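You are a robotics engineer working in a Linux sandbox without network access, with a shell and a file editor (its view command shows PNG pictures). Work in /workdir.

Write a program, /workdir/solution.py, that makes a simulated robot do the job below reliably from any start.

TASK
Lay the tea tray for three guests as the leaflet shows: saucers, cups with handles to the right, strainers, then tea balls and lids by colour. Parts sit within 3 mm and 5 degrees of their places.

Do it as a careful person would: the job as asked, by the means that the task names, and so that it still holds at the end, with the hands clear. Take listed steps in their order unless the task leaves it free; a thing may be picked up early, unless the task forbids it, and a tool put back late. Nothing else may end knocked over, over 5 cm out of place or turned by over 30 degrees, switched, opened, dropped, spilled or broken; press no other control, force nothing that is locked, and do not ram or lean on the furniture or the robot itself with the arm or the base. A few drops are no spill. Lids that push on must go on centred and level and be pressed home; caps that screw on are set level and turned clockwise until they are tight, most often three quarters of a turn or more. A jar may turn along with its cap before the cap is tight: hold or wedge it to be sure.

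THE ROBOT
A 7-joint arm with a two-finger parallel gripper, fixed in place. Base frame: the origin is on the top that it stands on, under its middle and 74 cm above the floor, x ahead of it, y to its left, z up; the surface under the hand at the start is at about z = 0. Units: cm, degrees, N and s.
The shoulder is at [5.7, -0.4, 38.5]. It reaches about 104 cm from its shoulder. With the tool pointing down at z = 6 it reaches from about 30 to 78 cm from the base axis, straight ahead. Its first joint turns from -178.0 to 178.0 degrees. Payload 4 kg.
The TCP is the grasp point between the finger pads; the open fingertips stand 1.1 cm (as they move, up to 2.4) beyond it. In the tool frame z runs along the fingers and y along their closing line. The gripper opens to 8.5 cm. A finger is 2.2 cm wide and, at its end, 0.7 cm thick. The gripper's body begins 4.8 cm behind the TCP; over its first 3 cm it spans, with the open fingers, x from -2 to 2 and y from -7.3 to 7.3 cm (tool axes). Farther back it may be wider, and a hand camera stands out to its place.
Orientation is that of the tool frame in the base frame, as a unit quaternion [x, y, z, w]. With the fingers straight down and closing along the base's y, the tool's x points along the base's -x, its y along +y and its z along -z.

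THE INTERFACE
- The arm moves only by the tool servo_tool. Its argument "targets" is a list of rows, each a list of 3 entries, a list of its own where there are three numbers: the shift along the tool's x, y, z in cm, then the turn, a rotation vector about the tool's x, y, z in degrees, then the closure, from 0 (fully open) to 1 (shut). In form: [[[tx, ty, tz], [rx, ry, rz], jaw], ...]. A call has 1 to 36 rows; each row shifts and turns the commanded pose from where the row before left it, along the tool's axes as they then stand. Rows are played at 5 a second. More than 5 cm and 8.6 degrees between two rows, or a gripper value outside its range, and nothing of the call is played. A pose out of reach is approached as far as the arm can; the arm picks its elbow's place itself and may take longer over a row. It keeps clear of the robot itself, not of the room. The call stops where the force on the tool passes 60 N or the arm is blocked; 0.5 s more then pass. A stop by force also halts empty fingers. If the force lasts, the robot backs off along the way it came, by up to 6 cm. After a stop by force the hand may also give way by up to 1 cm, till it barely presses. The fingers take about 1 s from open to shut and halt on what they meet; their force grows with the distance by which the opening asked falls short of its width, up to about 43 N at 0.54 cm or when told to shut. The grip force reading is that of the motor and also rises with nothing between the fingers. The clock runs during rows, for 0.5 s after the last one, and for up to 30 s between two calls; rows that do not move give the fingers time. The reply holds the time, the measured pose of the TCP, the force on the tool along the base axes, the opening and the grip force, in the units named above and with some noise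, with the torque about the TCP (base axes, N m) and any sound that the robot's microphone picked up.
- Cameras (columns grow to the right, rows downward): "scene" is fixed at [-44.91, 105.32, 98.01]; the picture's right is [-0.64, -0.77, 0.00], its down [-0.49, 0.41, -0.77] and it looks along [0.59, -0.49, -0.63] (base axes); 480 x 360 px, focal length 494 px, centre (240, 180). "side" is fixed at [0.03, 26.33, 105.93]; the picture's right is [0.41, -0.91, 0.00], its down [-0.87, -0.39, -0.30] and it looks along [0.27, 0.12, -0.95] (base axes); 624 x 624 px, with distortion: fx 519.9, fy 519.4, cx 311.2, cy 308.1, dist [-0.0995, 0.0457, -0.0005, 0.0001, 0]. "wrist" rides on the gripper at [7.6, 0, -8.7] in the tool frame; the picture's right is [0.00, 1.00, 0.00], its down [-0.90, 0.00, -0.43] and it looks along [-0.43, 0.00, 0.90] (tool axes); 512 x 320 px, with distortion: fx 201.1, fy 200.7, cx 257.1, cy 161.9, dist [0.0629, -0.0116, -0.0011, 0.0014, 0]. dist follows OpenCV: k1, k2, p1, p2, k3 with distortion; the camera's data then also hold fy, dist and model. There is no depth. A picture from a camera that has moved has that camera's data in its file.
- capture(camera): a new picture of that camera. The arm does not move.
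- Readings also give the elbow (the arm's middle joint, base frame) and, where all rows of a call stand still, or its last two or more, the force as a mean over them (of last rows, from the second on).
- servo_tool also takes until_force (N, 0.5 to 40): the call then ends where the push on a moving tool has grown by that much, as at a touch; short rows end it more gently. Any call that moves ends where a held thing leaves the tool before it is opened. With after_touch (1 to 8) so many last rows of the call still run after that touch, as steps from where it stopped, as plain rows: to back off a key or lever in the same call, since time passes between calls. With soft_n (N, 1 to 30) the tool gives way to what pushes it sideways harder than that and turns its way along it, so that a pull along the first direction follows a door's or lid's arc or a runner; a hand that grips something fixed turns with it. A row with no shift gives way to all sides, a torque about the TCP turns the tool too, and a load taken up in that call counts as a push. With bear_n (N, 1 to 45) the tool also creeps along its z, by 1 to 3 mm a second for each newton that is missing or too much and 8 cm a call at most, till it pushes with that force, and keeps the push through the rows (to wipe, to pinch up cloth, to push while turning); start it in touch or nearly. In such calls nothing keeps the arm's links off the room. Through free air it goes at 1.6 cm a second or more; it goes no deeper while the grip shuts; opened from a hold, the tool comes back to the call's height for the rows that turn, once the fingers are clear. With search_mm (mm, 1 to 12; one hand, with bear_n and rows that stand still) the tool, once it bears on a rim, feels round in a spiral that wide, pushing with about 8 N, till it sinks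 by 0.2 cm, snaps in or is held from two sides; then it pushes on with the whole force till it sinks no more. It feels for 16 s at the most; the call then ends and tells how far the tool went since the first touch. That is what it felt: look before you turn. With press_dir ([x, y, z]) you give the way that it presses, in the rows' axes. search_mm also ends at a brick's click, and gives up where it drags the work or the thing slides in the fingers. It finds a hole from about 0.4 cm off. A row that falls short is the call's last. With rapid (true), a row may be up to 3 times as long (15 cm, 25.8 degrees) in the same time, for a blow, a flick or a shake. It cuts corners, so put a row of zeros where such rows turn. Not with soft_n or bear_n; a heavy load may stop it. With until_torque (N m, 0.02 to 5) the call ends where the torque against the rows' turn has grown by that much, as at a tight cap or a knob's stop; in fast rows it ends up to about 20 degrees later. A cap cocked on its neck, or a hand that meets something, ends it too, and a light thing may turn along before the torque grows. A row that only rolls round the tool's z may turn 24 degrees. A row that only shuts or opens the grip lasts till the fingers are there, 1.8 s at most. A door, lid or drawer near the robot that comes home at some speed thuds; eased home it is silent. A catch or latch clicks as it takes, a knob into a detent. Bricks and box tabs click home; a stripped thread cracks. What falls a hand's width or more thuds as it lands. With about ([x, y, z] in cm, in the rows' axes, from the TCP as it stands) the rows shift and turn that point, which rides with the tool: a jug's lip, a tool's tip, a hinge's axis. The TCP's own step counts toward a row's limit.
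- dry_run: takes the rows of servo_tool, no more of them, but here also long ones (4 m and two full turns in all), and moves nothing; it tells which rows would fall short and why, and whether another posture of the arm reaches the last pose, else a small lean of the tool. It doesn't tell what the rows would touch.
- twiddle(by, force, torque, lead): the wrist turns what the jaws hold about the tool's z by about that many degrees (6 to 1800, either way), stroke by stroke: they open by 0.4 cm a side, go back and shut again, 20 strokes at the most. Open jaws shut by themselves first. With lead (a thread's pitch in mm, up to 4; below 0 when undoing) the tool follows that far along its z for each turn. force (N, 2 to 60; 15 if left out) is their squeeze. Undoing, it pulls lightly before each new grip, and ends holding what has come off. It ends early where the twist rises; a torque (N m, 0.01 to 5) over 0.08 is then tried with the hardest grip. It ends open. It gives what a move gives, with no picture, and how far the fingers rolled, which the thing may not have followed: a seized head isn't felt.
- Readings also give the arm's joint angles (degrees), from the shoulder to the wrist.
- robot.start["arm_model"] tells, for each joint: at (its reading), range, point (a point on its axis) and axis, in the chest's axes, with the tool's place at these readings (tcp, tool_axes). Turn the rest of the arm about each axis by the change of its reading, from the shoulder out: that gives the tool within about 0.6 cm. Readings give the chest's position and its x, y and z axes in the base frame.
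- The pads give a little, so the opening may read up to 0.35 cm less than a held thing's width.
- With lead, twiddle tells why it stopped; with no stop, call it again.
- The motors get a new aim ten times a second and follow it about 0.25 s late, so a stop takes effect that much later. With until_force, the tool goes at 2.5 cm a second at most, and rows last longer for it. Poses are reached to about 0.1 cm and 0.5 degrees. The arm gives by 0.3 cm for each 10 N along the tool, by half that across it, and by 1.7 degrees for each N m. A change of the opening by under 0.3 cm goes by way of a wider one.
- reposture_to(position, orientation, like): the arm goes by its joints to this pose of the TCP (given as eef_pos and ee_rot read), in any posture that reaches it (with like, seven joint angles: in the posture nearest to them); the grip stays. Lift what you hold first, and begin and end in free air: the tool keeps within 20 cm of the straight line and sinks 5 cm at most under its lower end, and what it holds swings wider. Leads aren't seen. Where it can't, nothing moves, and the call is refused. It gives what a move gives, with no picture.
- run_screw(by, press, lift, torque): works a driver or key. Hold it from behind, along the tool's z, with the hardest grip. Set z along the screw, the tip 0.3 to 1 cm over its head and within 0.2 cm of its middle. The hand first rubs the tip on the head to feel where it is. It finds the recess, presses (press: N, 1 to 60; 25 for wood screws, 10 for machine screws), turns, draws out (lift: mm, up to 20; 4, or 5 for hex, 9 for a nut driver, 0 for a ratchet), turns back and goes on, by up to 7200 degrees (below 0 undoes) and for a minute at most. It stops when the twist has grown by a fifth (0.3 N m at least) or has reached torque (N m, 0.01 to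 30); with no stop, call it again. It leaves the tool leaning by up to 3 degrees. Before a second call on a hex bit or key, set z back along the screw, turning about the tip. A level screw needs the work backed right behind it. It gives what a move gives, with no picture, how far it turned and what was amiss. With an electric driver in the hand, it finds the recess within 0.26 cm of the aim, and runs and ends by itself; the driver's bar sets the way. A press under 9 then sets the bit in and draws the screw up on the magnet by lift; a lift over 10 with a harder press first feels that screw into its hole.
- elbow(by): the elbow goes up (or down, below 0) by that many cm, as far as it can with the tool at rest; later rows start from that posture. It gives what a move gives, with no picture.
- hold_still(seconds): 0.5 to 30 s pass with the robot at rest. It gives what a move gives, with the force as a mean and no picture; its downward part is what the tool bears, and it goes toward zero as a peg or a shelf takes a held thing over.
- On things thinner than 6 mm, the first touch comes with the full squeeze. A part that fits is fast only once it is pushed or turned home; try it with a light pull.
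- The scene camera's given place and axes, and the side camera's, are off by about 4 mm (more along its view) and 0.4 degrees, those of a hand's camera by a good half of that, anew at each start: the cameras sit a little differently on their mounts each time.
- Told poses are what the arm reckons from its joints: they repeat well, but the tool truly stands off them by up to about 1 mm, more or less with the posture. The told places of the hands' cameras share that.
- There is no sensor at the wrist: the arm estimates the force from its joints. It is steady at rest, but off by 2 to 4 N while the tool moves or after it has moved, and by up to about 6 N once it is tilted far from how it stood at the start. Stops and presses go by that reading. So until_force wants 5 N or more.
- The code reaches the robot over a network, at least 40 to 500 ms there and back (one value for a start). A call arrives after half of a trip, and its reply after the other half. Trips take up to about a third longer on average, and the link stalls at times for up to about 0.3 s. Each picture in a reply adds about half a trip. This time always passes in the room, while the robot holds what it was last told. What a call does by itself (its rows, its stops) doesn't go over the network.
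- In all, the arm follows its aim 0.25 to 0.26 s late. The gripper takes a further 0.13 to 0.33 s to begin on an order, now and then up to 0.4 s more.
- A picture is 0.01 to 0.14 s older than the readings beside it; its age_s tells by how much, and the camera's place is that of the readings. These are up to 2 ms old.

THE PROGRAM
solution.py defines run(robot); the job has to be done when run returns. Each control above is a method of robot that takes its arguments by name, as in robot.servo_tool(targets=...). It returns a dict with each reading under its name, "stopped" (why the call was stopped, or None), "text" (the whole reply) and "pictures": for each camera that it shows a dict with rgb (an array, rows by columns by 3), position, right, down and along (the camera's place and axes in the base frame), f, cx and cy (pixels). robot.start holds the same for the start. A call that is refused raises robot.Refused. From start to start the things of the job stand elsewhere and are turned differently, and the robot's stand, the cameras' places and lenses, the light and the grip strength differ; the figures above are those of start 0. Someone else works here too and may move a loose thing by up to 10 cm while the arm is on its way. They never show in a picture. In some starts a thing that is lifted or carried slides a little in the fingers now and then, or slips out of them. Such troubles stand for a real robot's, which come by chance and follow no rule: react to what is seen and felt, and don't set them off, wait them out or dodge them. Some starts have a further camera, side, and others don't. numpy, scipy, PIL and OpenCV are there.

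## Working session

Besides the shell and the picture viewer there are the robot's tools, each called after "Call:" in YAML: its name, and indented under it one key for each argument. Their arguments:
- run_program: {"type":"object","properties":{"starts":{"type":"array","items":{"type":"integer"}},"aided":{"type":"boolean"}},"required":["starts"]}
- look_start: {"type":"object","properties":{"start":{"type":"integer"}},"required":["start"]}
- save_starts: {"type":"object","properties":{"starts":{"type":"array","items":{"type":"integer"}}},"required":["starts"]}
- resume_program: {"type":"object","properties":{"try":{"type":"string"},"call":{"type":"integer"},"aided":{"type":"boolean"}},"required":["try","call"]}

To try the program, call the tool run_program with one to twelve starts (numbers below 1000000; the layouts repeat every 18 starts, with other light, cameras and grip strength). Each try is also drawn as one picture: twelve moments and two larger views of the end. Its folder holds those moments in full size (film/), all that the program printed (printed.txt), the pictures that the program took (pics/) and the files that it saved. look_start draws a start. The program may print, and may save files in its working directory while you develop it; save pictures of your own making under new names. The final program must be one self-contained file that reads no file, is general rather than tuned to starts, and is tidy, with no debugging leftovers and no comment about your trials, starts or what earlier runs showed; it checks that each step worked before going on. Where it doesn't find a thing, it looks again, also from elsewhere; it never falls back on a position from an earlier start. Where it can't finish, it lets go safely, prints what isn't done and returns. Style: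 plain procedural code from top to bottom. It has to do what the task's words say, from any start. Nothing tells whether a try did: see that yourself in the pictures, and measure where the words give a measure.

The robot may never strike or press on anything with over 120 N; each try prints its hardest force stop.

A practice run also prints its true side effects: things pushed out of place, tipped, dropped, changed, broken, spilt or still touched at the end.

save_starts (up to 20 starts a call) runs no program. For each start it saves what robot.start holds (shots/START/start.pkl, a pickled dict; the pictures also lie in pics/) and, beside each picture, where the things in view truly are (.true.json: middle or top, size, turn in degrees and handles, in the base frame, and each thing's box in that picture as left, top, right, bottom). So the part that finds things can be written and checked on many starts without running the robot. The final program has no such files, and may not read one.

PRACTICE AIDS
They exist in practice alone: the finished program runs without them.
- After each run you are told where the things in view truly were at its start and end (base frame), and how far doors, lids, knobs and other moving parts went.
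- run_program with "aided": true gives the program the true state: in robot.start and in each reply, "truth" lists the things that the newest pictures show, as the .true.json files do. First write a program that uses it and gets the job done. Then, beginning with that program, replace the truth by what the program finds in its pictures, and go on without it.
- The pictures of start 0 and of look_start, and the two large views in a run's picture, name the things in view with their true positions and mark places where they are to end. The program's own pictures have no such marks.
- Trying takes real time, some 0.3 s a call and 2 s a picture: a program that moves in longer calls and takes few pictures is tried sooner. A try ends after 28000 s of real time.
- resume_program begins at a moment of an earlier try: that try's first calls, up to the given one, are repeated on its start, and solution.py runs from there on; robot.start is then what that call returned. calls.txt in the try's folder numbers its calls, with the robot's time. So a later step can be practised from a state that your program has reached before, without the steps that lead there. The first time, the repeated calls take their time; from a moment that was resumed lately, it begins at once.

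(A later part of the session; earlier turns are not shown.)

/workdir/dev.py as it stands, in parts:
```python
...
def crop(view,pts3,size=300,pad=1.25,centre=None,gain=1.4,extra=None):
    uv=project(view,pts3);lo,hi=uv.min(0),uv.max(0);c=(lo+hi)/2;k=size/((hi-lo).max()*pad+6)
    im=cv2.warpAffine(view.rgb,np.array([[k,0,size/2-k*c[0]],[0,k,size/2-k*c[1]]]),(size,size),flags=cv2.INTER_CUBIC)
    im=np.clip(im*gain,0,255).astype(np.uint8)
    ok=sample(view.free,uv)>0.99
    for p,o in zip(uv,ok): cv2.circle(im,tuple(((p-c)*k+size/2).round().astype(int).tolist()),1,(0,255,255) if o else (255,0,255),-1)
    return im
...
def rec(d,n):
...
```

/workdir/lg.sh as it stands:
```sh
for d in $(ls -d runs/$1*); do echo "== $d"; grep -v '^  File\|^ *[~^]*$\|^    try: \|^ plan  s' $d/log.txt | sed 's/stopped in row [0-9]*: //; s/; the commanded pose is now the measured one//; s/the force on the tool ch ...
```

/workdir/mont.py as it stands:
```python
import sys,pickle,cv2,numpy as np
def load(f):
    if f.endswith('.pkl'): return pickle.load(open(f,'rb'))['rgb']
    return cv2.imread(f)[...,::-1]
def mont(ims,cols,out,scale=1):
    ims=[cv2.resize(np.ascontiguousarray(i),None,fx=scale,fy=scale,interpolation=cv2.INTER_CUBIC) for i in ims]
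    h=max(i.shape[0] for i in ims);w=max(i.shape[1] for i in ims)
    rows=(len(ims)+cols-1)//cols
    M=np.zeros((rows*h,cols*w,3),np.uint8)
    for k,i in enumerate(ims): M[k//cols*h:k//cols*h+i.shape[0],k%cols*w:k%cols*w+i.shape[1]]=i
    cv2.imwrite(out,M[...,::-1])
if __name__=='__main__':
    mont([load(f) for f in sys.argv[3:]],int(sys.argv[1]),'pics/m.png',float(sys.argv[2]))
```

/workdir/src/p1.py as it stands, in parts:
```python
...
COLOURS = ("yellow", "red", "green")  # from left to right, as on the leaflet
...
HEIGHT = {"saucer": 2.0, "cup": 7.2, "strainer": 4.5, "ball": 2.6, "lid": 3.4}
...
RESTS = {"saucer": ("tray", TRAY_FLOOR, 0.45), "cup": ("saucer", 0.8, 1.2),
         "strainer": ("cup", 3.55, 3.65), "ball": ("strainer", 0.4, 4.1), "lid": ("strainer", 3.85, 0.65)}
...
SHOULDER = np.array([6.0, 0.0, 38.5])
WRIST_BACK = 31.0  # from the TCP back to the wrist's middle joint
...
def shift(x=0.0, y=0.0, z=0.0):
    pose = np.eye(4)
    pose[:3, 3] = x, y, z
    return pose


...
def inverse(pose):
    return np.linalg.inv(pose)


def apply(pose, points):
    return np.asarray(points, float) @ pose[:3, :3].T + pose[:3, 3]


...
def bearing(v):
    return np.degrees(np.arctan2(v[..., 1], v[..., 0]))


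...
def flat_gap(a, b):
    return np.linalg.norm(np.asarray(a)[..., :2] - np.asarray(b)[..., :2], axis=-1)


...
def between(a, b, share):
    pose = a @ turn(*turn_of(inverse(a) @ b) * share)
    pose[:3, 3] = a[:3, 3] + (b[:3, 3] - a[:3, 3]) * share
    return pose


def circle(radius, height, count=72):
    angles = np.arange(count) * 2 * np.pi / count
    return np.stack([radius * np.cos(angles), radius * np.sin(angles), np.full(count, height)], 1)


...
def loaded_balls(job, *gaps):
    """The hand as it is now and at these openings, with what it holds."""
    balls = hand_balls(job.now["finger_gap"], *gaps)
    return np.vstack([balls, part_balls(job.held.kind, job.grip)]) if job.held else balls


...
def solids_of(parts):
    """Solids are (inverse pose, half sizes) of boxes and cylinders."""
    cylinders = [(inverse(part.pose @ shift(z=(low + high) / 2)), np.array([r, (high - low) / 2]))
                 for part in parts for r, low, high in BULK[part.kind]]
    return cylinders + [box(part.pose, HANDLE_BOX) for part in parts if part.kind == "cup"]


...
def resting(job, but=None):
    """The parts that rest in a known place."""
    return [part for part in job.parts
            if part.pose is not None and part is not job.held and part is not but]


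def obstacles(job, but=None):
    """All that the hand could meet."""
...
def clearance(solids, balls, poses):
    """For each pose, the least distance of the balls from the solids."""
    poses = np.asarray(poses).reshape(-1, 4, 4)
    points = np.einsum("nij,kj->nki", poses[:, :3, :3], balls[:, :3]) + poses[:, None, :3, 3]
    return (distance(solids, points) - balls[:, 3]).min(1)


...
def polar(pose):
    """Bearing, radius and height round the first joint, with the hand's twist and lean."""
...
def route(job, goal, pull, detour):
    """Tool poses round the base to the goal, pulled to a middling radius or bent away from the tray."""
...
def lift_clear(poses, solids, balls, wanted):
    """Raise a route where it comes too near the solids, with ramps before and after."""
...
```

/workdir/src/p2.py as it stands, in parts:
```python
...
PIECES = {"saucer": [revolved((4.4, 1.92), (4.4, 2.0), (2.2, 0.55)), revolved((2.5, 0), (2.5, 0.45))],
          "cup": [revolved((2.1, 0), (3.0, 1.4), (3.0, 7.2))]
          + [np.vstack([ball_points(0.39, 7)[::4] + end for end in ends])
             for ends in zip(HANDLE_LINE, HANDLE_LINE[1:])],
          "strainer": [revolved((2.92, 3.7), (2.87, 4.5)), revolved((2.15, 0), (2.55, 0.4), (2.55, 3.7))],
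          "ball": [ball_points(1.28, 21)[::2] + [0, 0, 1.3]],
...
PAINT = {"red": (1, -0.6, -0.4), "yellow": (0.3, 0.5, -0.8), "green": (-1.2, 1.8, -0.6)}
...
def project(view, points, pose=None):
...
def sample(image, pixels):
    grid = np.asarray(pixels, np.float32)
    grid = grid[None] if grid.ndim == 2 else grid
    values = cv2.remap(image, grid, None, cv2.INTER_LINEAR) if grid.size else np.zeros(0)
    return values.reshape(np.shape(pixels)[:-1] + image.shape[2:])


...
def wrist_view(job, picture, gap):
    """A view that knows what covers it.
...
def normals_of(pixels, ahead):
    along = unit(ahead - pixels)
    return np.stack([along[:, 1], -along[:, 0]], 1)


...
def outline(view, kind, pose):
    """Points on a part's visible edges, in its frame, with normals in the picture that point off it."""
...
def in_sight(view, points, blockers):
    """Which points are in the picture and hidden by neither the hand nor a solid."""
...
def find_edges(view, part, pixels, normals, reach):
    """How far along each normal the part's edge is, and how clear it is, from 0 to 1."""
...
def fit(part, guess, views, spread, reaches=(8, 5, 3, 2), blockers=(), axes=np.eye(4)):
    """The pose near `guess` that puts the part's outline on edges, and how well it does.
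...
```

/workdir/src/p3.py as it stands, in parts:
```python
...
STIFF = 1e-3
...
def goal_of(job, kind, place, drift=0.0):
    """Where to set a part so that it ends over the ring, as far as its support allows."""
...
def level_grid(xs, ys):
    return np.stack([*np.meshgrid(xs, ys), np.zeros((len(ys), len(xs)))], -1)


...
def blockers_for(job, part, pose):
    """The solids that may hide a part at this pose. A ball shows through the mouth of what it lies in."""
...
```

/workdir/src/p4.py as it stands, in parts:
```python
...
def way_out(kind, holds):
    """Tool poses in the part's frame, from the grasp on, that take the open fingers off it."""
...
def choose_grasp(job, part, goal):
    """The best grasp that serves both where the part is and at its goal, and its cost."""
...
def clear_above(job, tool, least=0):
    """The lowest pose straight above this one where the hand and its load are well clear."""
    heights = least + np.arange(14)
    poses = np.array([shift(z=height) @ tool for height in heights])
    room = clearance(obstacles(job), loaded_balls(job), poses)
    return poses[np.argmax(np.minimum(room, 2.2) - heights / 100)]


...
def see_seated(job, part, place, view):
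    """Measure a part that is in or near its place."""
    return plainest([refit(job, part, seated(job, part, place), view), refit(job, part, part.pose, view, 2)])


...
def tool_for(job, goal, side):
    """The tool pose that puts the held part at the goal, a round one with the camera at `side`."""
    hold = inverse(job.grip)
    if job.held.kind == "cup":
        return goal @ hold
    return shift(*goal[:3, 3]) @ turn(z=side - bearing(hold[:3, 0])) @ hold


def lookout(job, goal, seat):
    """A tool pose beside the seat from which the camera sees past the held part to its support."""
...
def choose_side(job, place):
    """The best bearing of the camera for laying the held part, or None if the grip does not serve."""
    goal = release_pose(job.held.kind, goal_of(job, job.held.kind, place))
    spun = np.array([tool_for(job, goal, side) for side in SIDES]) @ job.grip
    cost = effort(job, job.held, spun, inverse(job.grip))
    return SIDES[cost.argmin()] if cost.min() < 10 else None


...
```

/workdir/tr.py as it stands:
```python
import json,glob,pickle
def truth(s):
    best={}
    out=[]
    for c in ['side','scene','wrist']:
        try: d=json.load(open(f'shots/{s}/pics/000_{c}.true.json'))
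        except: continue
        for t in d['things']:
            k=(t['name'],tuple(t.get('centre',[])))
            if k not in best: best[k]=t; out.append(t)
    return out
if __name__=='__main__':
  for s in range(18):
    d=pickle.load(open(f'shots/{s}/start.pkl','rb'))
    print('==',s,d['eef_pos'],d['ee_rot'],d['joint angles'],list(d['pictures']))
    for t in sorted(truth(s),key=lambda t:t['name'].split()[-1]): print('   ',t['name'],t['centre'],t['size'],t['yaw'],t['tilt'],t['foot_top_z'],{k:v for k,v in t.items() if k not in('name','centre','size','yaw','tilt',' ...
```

View /workdir/pics/m.png

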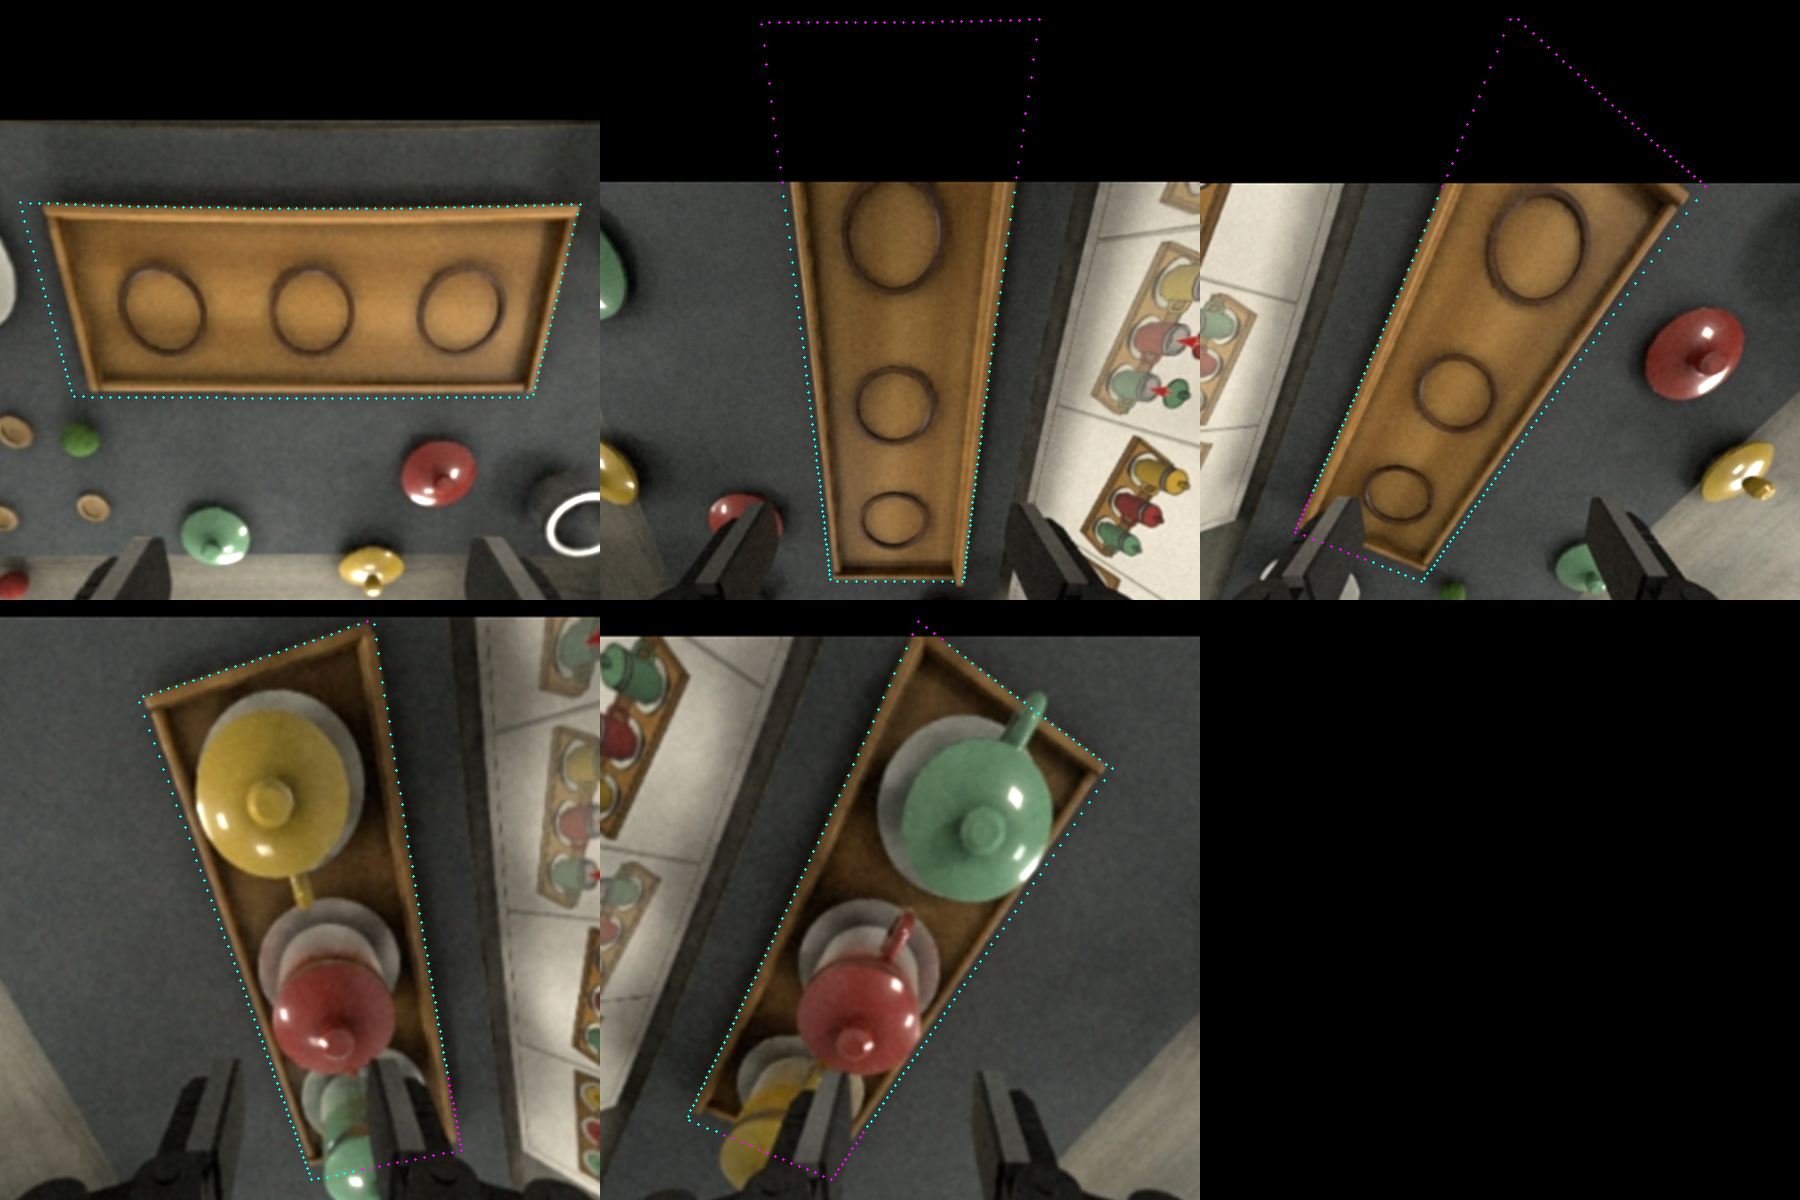

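```bash
cd /workdir && cat > t47.py <<'EOF'
exec(open('dev.py').read())
d='runs/044_start100'
jl,_=rec(d,9)
ims=[]
for n in (0,1,2,5):
    job,v=rec(d,n);job.mount,job.grey=jl.mount,jl.grey;v=wrist_view(job,v.picture,v.gap)
    if n==0: print([t for t in v.picture['truth'] if 'tray' in t['name']])
    for z in (3.0,):
        g=level_grid(np.arange(-18,18,0.04),np.arange(7.5,-7.5,-0.04))+[0,0,z]
        im=np.clip(sample(v.rgb,project(v,apply(jl.tray,g)))*1.6,0,255).astype(np.uint8)
        for x in (-16,-15,15,16): cv2.line(im,(int((x+18)/.04),0),(int((x+18)/.04),400),(0,255,255),1)
        for y in (-5,5,6,-6): cv2.line(im,(0,int((7.5-y)/.04)),(900,int((7.5-y)/.04)),(0,255,255),1)
        ims.append(im)
mont(ims,2,'pics/m.png')
EOF
python3 t47.py
```

```text
[{'name': 'bamboo tea tray', 'centre': [37.8, 35.0, 2.4], 'size': [32.5, 11.5, 3.0], 'yaw': -90.0, 'tilt': 0, 'foot_top_z': [0.9, 3.9]}]
```

View /workdir/pics/m.png

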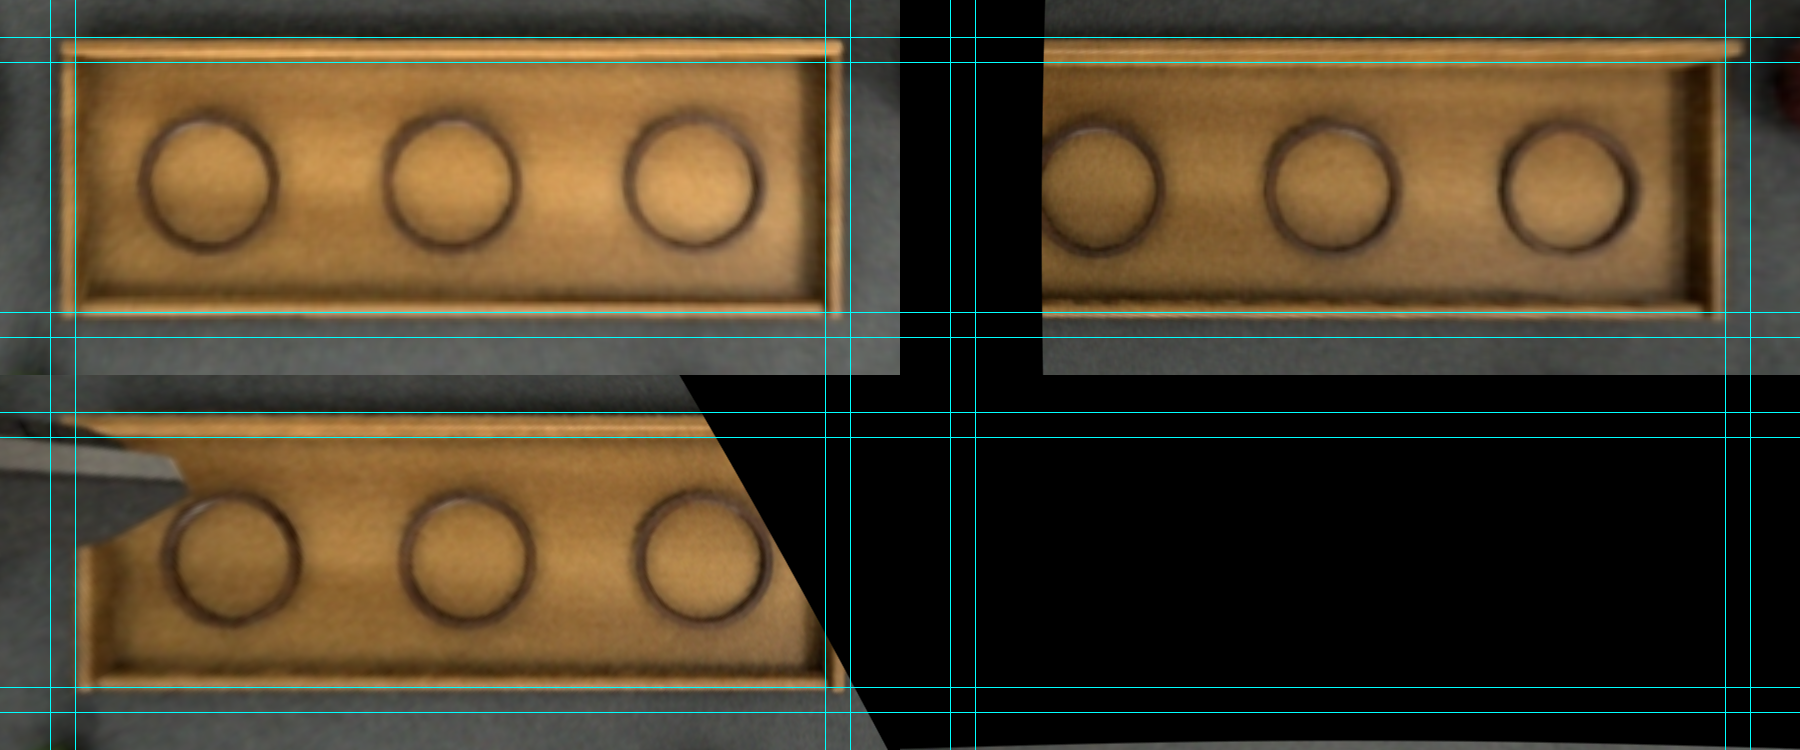

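```bash
cd /workdir && cat > t48.py <<'EOF'
exec(open('dev.py').read())
from scipy.optimize import least_squares
PAINT['bamboo']=(0.8,0.1,-0.9)
T=SimpleNamespace(kind='tray',colour='bamboo')
V=[]
for d in sorted(glob.glob('runs/044*')):
    jl,_=rec(d,9)
    for n in (0,1,2):
        job,v=rec(d,n);job.mount,job.grey=jl.mount,jl.grey;V.append((jl.tray,wrist_view(job,v.picture,v.gap)))
def edge(a,b,out):
    return np.linspace(a,b,30)[2:-2],np.array(out,float)
for name,mk,x0 in [('back',lambda p:edge((-15,p[0],p[1]),(15,p[0],p[1]),(0,1,0)),[5.9,3.0]),('front',lambda p:edge((-15,p[0],p[1]),(15,p[0],p[1]),(0,-1,0)),[-5.5,2.0]),
   ('left',lambda p:edge((p[0],-5,p[1]),(p[0],5,p[1]),(-1,0,0)),[-16.2,2.0]),('right',lambda p:edge((p[0],-5,p[1]),(p[0],5,p[1]),(1,0,0)),[16.2,2.0])]:
    p=np.array(x0)
    for reach in (6,3,2):
        data=[]
        pts,out=mk(p)
        for tray,v in V:
            eye=apply(inverse(tray),v.pose[:3,3])
            if (eye-pts[0])@out>0: continue
            w=apply(tray,pts);px=project(v,w);nr=normals_of(px[:-1],px[1:]);nr=np.vstack([nr,nr[-1]]);nr*=np.sign(((project(v,apply(tray,pts+out*.1))-px)*nr).sum(1))[:,None]
            off,wt=find_edges(v,T,px,nr,reach);data.append((tray,v,nr,px+off[:,None]*nr,wt*in_sight(v,w,())))
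        f=lambda p:np.concatenate([((project(v,apply(tray,mk(p)[0]))-e)*nr).sum(1)*wt for tray,v,nr,e,wt in data]+[[(p[1]-x0[1])*.5]])
        r=least_squares(f,p,loss='cauchy',f_scale=.5);p=r.x
    print(name,p,np.std(r.fun),len(data),np.sqrt(np.diag(np.linalg.inv(r.jac.T@r.jac))))
EOF
python3 t48.py
```

```text
back [5.94 2.92] 0.21003550030069695 36 [0.01 0.06]
front [-5.58  1.49] 0.2408909109714236 36 [0.03 0.11]
left [-16.2    1.78] 0.13148160644569637 36 [0.03 0.04]
right [16.22  1.89] 0.166604880001672 36 [0.02 0.03]
```

```bash
cd /workdir && cat > t49.py <<'EOF'
exec(open('dev.py').read())
def slab(y0,y1,h): return np.array([(x,y,z) for x in np.linspace(-16.22,16.22,17) for y in (y0,y1) for z in (0,h)])
PIECES['tray']=[slab(-5.55,5.94,1.8),slab(5.44,5.94,2.95)]
HEIGHT['tray']=3.0;PAINT['bamboo']=(0.8,0.1,-0.9)
T=SimpleNamespace(kind='tray',colour='bamboo')
for d in sorted(glob.glob('runs/'+sys.argv[1]+'*')):
    N=len(glob.glob(d+'/v*.pkl'));jl,_=rec(d,N-1);out=[]
    for ns in [(0,),(1,),(2,),(1,2),(N-2,),(N-1,),(N-2,N-1)] if len(sys.argv)<3 else [(n,) for n in range(int(sys.argv[2]))]:
        vs=[]
        for n in ns:
            job,v=rec(d,n);job.mount,job.grey=jl.mount,jl.grey;vs.append(wrist_view(job,v.picture,v.gap))
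        r=fit(T,jl.tray,vs,[.5,.5,STIFF,STIFF,STIFF,.5],(4,3,2,2),solids_of(resting(job)))
        e=(inverse(jl.tray)@r.pose)
        out.append('%+.2f %+.2f %+.2f s%.2f|'%(*e[:2,3],bearing(e[:3,0]),r.score))
        if len(sys.argv)>2 and r.seen>.4: print(n,out[-1],round(r.seen,2),job.held and job.held.kind,sum(p.place is not None for p in job.parts))
    if len(sys.argv)<3: print(d[-3:],*out)
EOF
python3 t49.py 044; python3 t49.py 044_start100 40
```

```text
100 +0.03 +0.02 -0.00 s0.91| +0.06 +0.01 -0.10 s0.93| +0.03 +0.01 +0.01 s0.91| +0.05 +0.01 -0.06 s0.92| +0.02 +0.07 -0.09 s0.98| +0.03 +0.13 -0.10 s0.95| +0.02 +0.10 -0.04 s0.94|
101 +0.04 -0.01 -0.09 s0.93| +0.06 -0.01 -0.16 s0.92| +0.05 -0.00 -0.04 s0.87| +0.06 -0.01 -0.14 s0.89| +0.01 +0.10 +0.01 s0.98| -0.01 +0.15 -0.00 s0.94| +0.00 +0.13 +0.05 s0.95|
102 +0.04 +0.03 -0.05 s0.92| +0.13 -0.00 -0.14 s0.93| +0.04 +0.00 +0.03 s0.91| +0.08 -0.00 -0.11 s0.91| +0.04 +0.04 -0.03 s0.95| +0.05 +0.05 -0.11 s0.94| +0.04 +0.04 -0.07 s0.94|
103 +0.05 +0.04 -0.09 s0.89| +0.06 +0.01 -0.10 s0.88| +0.05 +0.01 -0.03 s0.82| +0.06 +0.01 -0.09 s0.85| +0.03 +0.05 -0.14 s0.97| -0.02 +0.10 -0.20 s0.94| +0.01 +0.07 -0.14 s0.93|
104 +0.04 +0.01 +0.03 s0.92| +0.08 -0.00 -0.11 s0.94| +0.02 +0.03 +0.10 s0.92| +0.07 +0.01 -0.04 s0.92| -0.01 +0.06 -0.12 s0.97| +0.03 +0.10 -0.19 s0.94| +0.00 +0.08 -0.11 s0.94|
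105 +0.03 +0.01 +0.04 s0.93| +0.12 +0.03 -0.03 s0.94| +0.01 +0.03 +0.08 s0.92| +0.08 +0.03 -0.01 s0.92| +0.03 +0.07 +0.21 s0.96| +0.06 +0.12 +0.14 s0.94| +0.04 +0.09 +0.25 s0.93|
106 +0.05 +0.01 +0.05 s0.92| +0.11 +0.02 -0.05 s0.91| +0.05 +0.04 +0.10 s0.88| +0.08 +0.03 -0.01 s0.89| +0.04 +0.03 +0.06 s0.95| +0.05 +0.04 -0.02 s0.93| +0.04 +0.03 +0.03 s0.94|
107 +0.03 +0.01 -0.12 s0.93| +0.22 -0.00 -0.15 s0.97| +0.02 +0.01 -0.04 s0.94| +0.06 +0.00 -0.13 s0.94| +0.02 +0.02 -0.12 s0.96| +0.05 +0.06 -0.17 s0.92| +0.03 +0.04 -0.09 s0.93|
108 +0.03 -0.01 -0.08 s0.93| +0.08 +0.01 -0.10 s0.89| +0.08 +0.01 -0.06 s0.85| +0.08 +0.01 -0.10 s0.87| +0.03 +0.04 -0.05 s0.98| +0.03 +0.04 -0.15 s0.95| +0.03 +0.04 -0.10 s0.96|
109 +0.04 -0.01 -0.09 s0.94| +0.12 +0.02 -0.14 s0.95| +0.05 +0.02 -0.04 s0.92| +0.08 +0.02 -0.11 s0.93| -0.01 +0.05 -0.05 s0.98| +0.01 +0.10 -0.08 s0.94| -0.01 +0.08 -0.01 s0.95|
110 +0.06 -0.01 -0.10 s0.92| +0.13 +0.00 -0.18 s0.94| +0.05 +0.03 -0.04 s0.91| +0.10 +0.01 -0.15 s0.92| -0.01 +0.08 -0.12 s0.99| +0.03 +0.08 -0.08 s0.96| +0.00 +0.08 -0.11 s0.97|
111 +0.05 -0.02 -0.13 s0.92| +0.03 +0.01 -0.18 s0.92| +0.05 +0.02 +0.02 s0.86| +0.05 +0.01 -0.15 s0.89| -0.02 +0.10 -0.05 s0.98| +0.02 +0.11 -0.11 s0.94| +0.00 +0.10 -0.06 s0.95|
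0 +0.03 +0.02 -0.00 s0.91| 1.0 None 0
1 +0.06 +0.01 -0.10 s0.93| 0.74 None 0
2 +0.03 +0.01 +0.01 s0.91| 0.64 None 0
3 -0.03 +0.03 -0.03 s0.96| 0.63 None 0
6 +0.15 -0.06 -0.09 s0.89| 0.66 None 0
7 +0.14 +0.05 -0.02 s0.93| 0.69 None 0
12 +0.03 +0.05 -0.12 s0.68| 0.63 None 0
17 +0.05 +0.07 -0.10 s0.74| 0.89 None 1
22 +0.04 +0.03 -0.09 s0.80| 0.66 None 2
30 +0.04 +0.11 +0.13 s0.92| 0.42 cup 4
32 +0.03 +0.15 +0.17 s0.87| 0.56 None 4
37 -0.26 +0.05 -0.17 s0.74| 0.86 cup 5
38 +0.05 +0.09 -0.15 s0.94| 0.62 cup 5
39 +0.02 +0.06 -0.18 s0.89| 0.42 cup 5
```

```bash
cd /workdir && for s in 100 104; do sh lg.sh 044_start$s | grep -B7 -A6 "no clear way" | cut -c1-170; done; sh lg.sh 044 | grep "seated.*ball" | awk '{print $2,$4,$5,$7,$8,$9,$10,$11,$12,$13,$14}' | column -c 200
```

```text
 touch 0.06 [-0.1, -2.2, 1.6] [ 48. 47. 8. -97. 0. -0.]
 centre [ 0.01 -0. 0.03] 7 
 seated red cup v32 s0.92/1.00 d [-0.03 0.01 0.02] err [-0.06 0.06 0.04] tilt 0.0/0 yaw -0.3
 INPLACE red cup [ 0. -0.03] tilt 0.0 yaw 0.6
HOVER green cup [57. 6.3 0. ] polar [ 7. 51. 6. 102. 0. -0.] t 287.0 [ 60 42 18 101 -19 40 -81]
 refit green cup v33 s0.85/1.00 d [-0.12 -0.08 -0.01] err [ 0.05 -0.13 -0.01] tilt 0.0/0 yaw -0.4
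 held v34 0.85 0.85 0.85 d [ 0. 0.02 -0.03] [ 0. -0. -0.2] err [ 0.07 -0.12 -0.05] tilt 0.7/1 yaw -0.2 gap 5.92 25.6
!! travel: there is no clear way for the hand [ -9 54 -27 92 33 42 76]
 held v35 0.85 0.85 0.85 d [ 0. 0. -0.] [-0. 0. 0.] err [ 0.03 -0.17 0. ] tilt 0.6/1 yaw -0.2 gap 5.92 25.6
 found [] v37
 review lost [] v37 cu0.65/0.9
 found [] v37
 held v38 0.83 0.85 0.85 d [ 0.01 0.03 -0.01] [-0. 0. 0.1] err [-0.08 0.01 0.01] tilt 0.2/0 yaw -0.2 gap 5.92 25.4
 refit saucer v38 s0.98/0.94 d [0.04 0.01 0.04] err [0.02 0.01 0.04] tilt 0.0/0
== runs/044_start104
survey [ 0.09 -0.08 -0.41] [0.07 0.08 0.16] [37.64 30.12 0.9 ] []
HOVER saucer [29.3 65.1 0.9] polar [70. 67. 3. 2. 0. -0.] t 133.5 [-47 11 -15 118 4 63 1]
!! travel: there is no clear way for the hand [-47 11 -15 118 4 63 1]
 found [] v14
 review lost [] v14 
 found [] v14
HOVER saucer [29.3 65.1 0.9] polar [70. 67. 3. 2. 0. -0.] t 159.9 [-72 15 -39 134 17 35 81]
 refit saucer v15 s0.99/1.00 d [ 0.01 -0.08 0.08] err [0.01 0.05 0.08] tilt 0.0/0
 held v16 0.99 0.99 0.99 d [ 0.01 0.01 -0.01] [-0. -0. -0.] err [0.04 0.03 0.09] tilt 0.1/0 gap 8.49 24.7bash: column: command not found
```

```bash
cd /workdir && sh lg.sh 044 | grep "seated.*ball" | awk '{printf "%s %s %s | ", substr($2,1,1),$4,$5}'; echo; cat > t50.py <<'EOF'
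exec(open('dev.py').read())
ims=[]
for d in sorted(glob.glob('runs/044*')):
    for l in open(d+'/log.txt'):
        if 'seated' in l and 'ball' in l:
            w=l.split();n=int(w[3][1:]);sc=float(w[4][1:5])
            if sc<0.68:
                job,v=rec(d,n);part=[p for p in job.parts if p.kind=='ball' and p.colour==w[1]][0]
                r=see_seated(job,part,COLOURS.index(w[1]),v)
                pts=apply(r.pose,outline(v,'ball',r.pose)[0]);ok=in_sight(v,pts,blockers_for(job,part,r.pose))
                print(d[-3:],n,w[1],round(r.score,2),round(r.seen,2),(v.pose[:3,3]-r.pose[:3,3]))
                ims.append(crop(v,pts[ok][::2],300,2.5))
mont(ims,5,'pics/m.png')
EOF
python3 t50.py
```

```text
y v60 s0.68/1.00 | r v65 s0.74/1.00 | g v70 s0.52/1.00 | g v73 s0.75/1.00 | y v86 s0.79/1.00 | r v91 s0.94/1.00 | g v96 s0.83/1.00 | y v60 s0.92/1.00 | r v65 s0.91/1.00 | g v70 s0.82/1.00 | y v58 s0.38/1.00 | y v61 s0.81/1.00 | r v66 s0.88/1.00 | g v71 s0.80/1.00 | y v69 s0.83/1.00 | r v74 s0.84/1.00 | g v79 s0.63/1.00 | y v57 s0.90/1.00 | r v62 s0.98/1.00 | g v67 s0.58/1.00 | y v57 s0.95/1.00 | r v62 s0.99/1.00 | g v67 s0.50/1.00 | g v70 s0.82/1.00 | y v65 s0.87/1.00 | r v70 s0.89/1.00 | g v75 s0.61/1.00 | y v57 s0.85/1.00 | r v62 s0.96/1.00 | g v67 s0.91/1.00 | y v58 s0.79/1.00 | r v63 s0.90/1.00 | g v68 s0.75/1.00 | y v76 s0.84/1.00 | r v81 s0.95/1.00 | g v86 s0.73/1.00 | y v59 s0.81/1.00 | r v64 s0.99/1.00 | g v69 s0.84/1.00 | 
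100 70 green 0.52 1.0 [ 3.25  1.71 20.12]
103 58 yellow 0.38 1.0 [ 1.77  3.28 20.22]
104 79 green 0.63 1.0 [ 3.15  1.66 20.4 ]
105 67 green 0.58 1.0 [ 3.28  1.71 19.88]
106 67 green 0.5 1.0 [ 3.23  1.62 20.27]
107 75 green 0.61 1.0 [ 2.29  2.5  20.2 ]
```

View /workdir/pics/m.png

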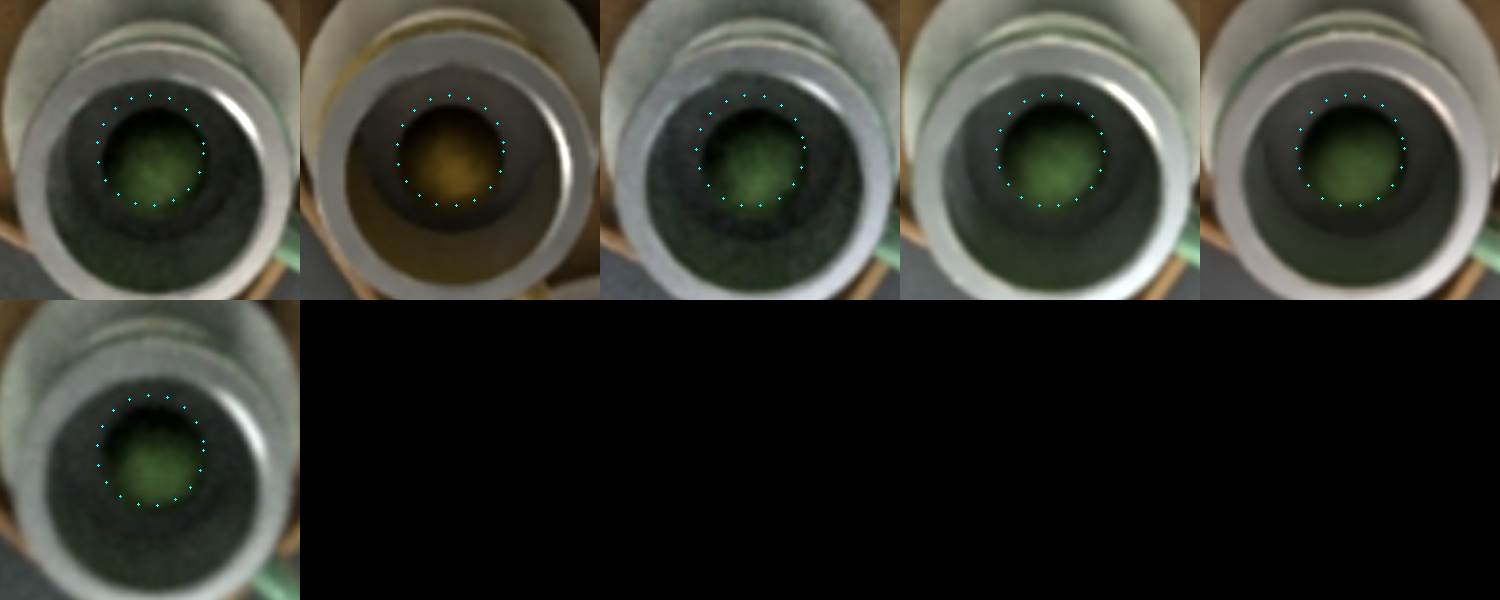

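```bash
cd /workdir && cat > t51.py <<'EOF'
exec(open('dev.py').read())
res={}
D=[]
for d in sorted(glob.glob('runs/044*')):
    N=len(glob.glob(d+'/v*.pkl'))
    for n in range(35,N):
        p=pickle.load(open(f'{d}/v{n:03d}.pkl','rb'))
        job=None
        for (k,c,q,h),pl in zip(p['parts'],p['places']):
            if k!='strainer' or pl is None: continue
            eye=np.array(p['position'])-q[:3,3]
            if np.hypot(*eye[:2])/eye[2]>.45: continue
            if job is None: job,v=rec(d,n)
            T=[t for t in p['truth'] if flat_gap(t['centre'],q[:3,3])<1 and t['centre'][2]<12]
            if any('lid' in t['name'] for t in T): continue
            ball=[x for x in job.parts if x.kind=='ball' and x.colour==COLOURS[pl]][0]
            has=ball.pose is not None and ball is not job.held and flat_gap(ball.pose[:3,3],q[:3,3])<1 or any('ball' in t['name'] and t['centre'][2]<8 for t in T)
            pose=q@shift(z=.4)
            pts=apply(pose,circle(0.6,1.8,12));ok=in_sight(v,pts,blockers_for(job,ball,pose))
            if ok.sum()<6: continue
            res.setdefault((COLOURS[pl],has),[]).append(sample(v.tones[COLOURS[pl]],project(v,pts))[ok].mean())
for k in sorted(res): print(k,len(res[k]),np.sort(res[k])[[0,1,2,len(res[k])//2,-3,-2,-1]])
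for d in sorted(glob.glob('runs/044*')):
    out=[];L=open(d+'/log.txt').read().split('\n');seen=set()
    for i,l in enumerate(L):
        if 'seated' in l and 'ball' in l and l.split()[1] not in seen:
            seen.add(l.split()[1]);g=lambda s,key:np.array(s.split(key+' [')[1].split(']')[0].split(),float)[:2]
            held=[x for x in L[:i] if x.startswith('  held')][-1]
            sup=[x for x in L[:i] if x.startswith('  refit') and 'strainer' in x][-1]
            m=g(l,' d');true=m-g(l,'err')+g(sup,'err')
            out.append(f'{m} {true}');D.append((*m,*true))
    print(d[-3:],' | '.join(out))
D=np.array(D);print(D.mean(0),D.std(0),np.corrcoef(D.T).round(2))
EOF
python3 t51.py
```

```text
('green', False) 24 [0.   0.   0.   0.06 0.15 0.18 0.19]
('green', np.True_) 30 [1. 1. 1. 1. 1. 1. 1.]
('red', False) 27 [0. 0. 0. 0. 0. 0. 0.]
('red', np.True_) 44 [1. 1. 1. 1. 1. 1. 1.]
('yellow', False) 36 [0. 0. 0. 0. 0. 0. 0.]
('yellow', np.True_) 50 [0.99 1.   1.   1.   1.   1.   1.  ]
100 [ 0.05 -0.06] [-0.04 -0.09] | [-0.01 -0.03] [-0.05 -0.02] | [0.16 0.21] [ 0.02 -0.03]
101 [0.04 0.04] [0.02 0.03] | [ 0.08 -0.  ] [ 0.03 -0.01] | [0.06 0.01] [0.04 0.06]
102 [-0.05 -0.05] [-0.05 -0.08] | [-0.03 -0.01] [0.07 0.09] | [-0.08  0.05] [0.   0.01]
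103 [0.01 0.07] [-0.14 -0.14] | [-0.05 -0.04] [-0.02 -0.  ] | [-0.08 -0.04] [-0.12 -0.07]
104 [-0.07 -0.03] [-0.08 -0.08] | [-0.03 -0.02] [-0.04  0.03] | [0.11 0.25] [-0.13  0.05]
105 [-0.16 -0.08] [-0.19 -0.12] | [-0.12 -0.05] [-0.15  0.02] | [-0.04  0.11] [-0.13 -0.06]
106 [-0.07 -0.11] [-0.15 -0.12] | [-0.12 -0.09] [-0.11  0.01] | [0.01 0.09] [-0.16 -0.17]
107 [ 0.05 -0.12] [ 0.   -0.18] | [-0.02 -0.02] [ 0.06 -0.04] | [0.21 0.24] [0.14 0.09]
108 [-0.04 -0.02] [-0.13  0.02] | [-0.09 -0.01] [-0.09  0.03] | [ 0.01 -0.04] [-0.02  0.07]
109 [-0.02  0.  ] [-0.03  0.05] | [-0.04  0.02] [-0.07  0.12] | [0.01 0.03] [0.04 0.1 ]
110 [-0.    0.03] [-0.02  0.07] | [-0.04  0.04] [-0.03  0.  ] | [0.06 0.05] [0.02 0.05]
111 [-0.04 -0.03] [-0.12 -0.06] | [-0.05 -0.02] [-0.1   0.01] | [-0.05 -0.01] [-0.07  0.02]
[-0.01  0.01 -0.05 -0.01] [0.08 0.08 0.08 0.08] [[1.   0.69 0.6  0.18]
 [0.69 1.   0.25 0.29]
 [0.6  0.25 1.   0.48]
 [0.18 0.29 0.48 1.  ]]
```

```bash
cd /workdir && cat > t52.py <<'EOF'
exec(open('dev.py').read())
def dbg(job,here,goal,gap=None):
    job.now.update(eef_pos=here[:3,3],ee_rot=Rotation.from_matrix(here[:3,:3]).as_quat())
    balls = loaded_balls(job) if gap is None else loaded_balls(job, gap)
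    solids = obstacles(job)
    print('ends',clearance(solids,balls,[here,goal]),polar(here),polar(goal))
    wanted = min(1.8, clearance(solids, balls, [here, goal]).min() - 0.1)
    for pull, detour in [(0, 0), (0.4, 0), (0.8, 0)] + [(0, 5), (0, 10), (0, 16)] * bool(job.held):
        arc = lift_clear(route(job, goal, pull, detour), solids, balls, wanted)
        ends = [between(a, b, k) for a, b in ((here, arc[0]), (arc[-1], goal)) for k in (0.3, 0.6)]
        span = np.linalg.norm(arc[:, :3, 3] - WRIST_BACK * arc[:, :3, 2] - SHOULDER, axis=1)
        c=clearance(solids, balls, [*arc, *ends]);i=c.argmin()
        print(pull,detour,'z',arc[::3,2,3].round(),'room',c.min().round(2),i,np.argmin([clearance([s],balls,[*arc,*ends][i]) for s in solids]),'span',span.min().round(1),span.max().round(1))
job,v=rec('runs/044_start100',34);job.now['joint angles']=v.picture['joints'];job.sight=v;job.drift={k:np.zeros(3) for k in RESTS}
here=clear_above(job,v.picture['tool'],.1);side=choose_side(job,2);goal=goal_of(job,'cup',2)
dbg(job,here,lookout(job,goal,shift(z=1.6)@tool_for(job,goal,side)))
job,v=rec('runs/044_start104',12);job.now['joint angles']=v.picture['joints'];j2,_=rec('runs/044_start104',13)
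j2.now=job.now;part=[p for p in j2.parts if p.kind=='saucer' and flat_gap(p.pose[:3,3],[29.3,65])<2][0]
hold,c=choose_grasp(j2,part,goal_of(j2,'saucer',0))
dbg(j2,v.picture['tool'],part.pose@way_out('saucer',hold)[-1],8.5)
EOF
python3 t52.py
```

```text
ends [2.39 3.08] [  6.97  51.21   9.73 102.73  -0.33   0.15] [  44.12   40.79   18.64 -101.97   -0.36   -0.03]
0 0 z [32. 32. 32. 32. 32. 32. 28. 23. 18. 18. 19.] room -11.05 0 9 span 42.3 56.7
0.4 0 z [32. 32. 32. 32. 27. 22. 17. 13. 16. 18. 19.] room -11.05 0 9 span 42.3 56.7
0.8 0 z [32. 32. 28. 22. 18. 13. 13. 13. 16. 18. 19.] room -11.05 0 9 span 41.1 56.7
0 5 z [32. 32. 32. 27. 21. 16. 13. 14. 17. 18. 19.] room -11.05 0 9 span 40.5 56.7
0 10 z [32. 32. 25. 18. 13. 13. 13. 13. 13. 16. 19.] room -11.05 0 9 span 36.1 56.7
0 16 z [31. 31. 17. 13. 13. 13. 13. 13. 13. 13. 17.] room -11.44 0 9 span 32.1 56.3
ends [4.4 4.4] [-35.33  25.61  29.94   5.61  -1.11  11.84] [70.23 65.87  9.19  1.77  0.   -0.  ]
0 0 z [35. 45. 49. 47. 44. 42. 40. 38. 22. 12. 10.] room -10.82 17 8 span 42.0 65.9
0.4 0 z [33. 45. 49. 47. 45. 42. 40. 27. 14. 12. 10.] room -7.42 15 8 span 40.2 65.9
0.8 0 z [34. 49. 48. 47. 45. 40. 28. 17. 15. 12. 10.] room -6.49 10 9 span 41.3 65.9
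```

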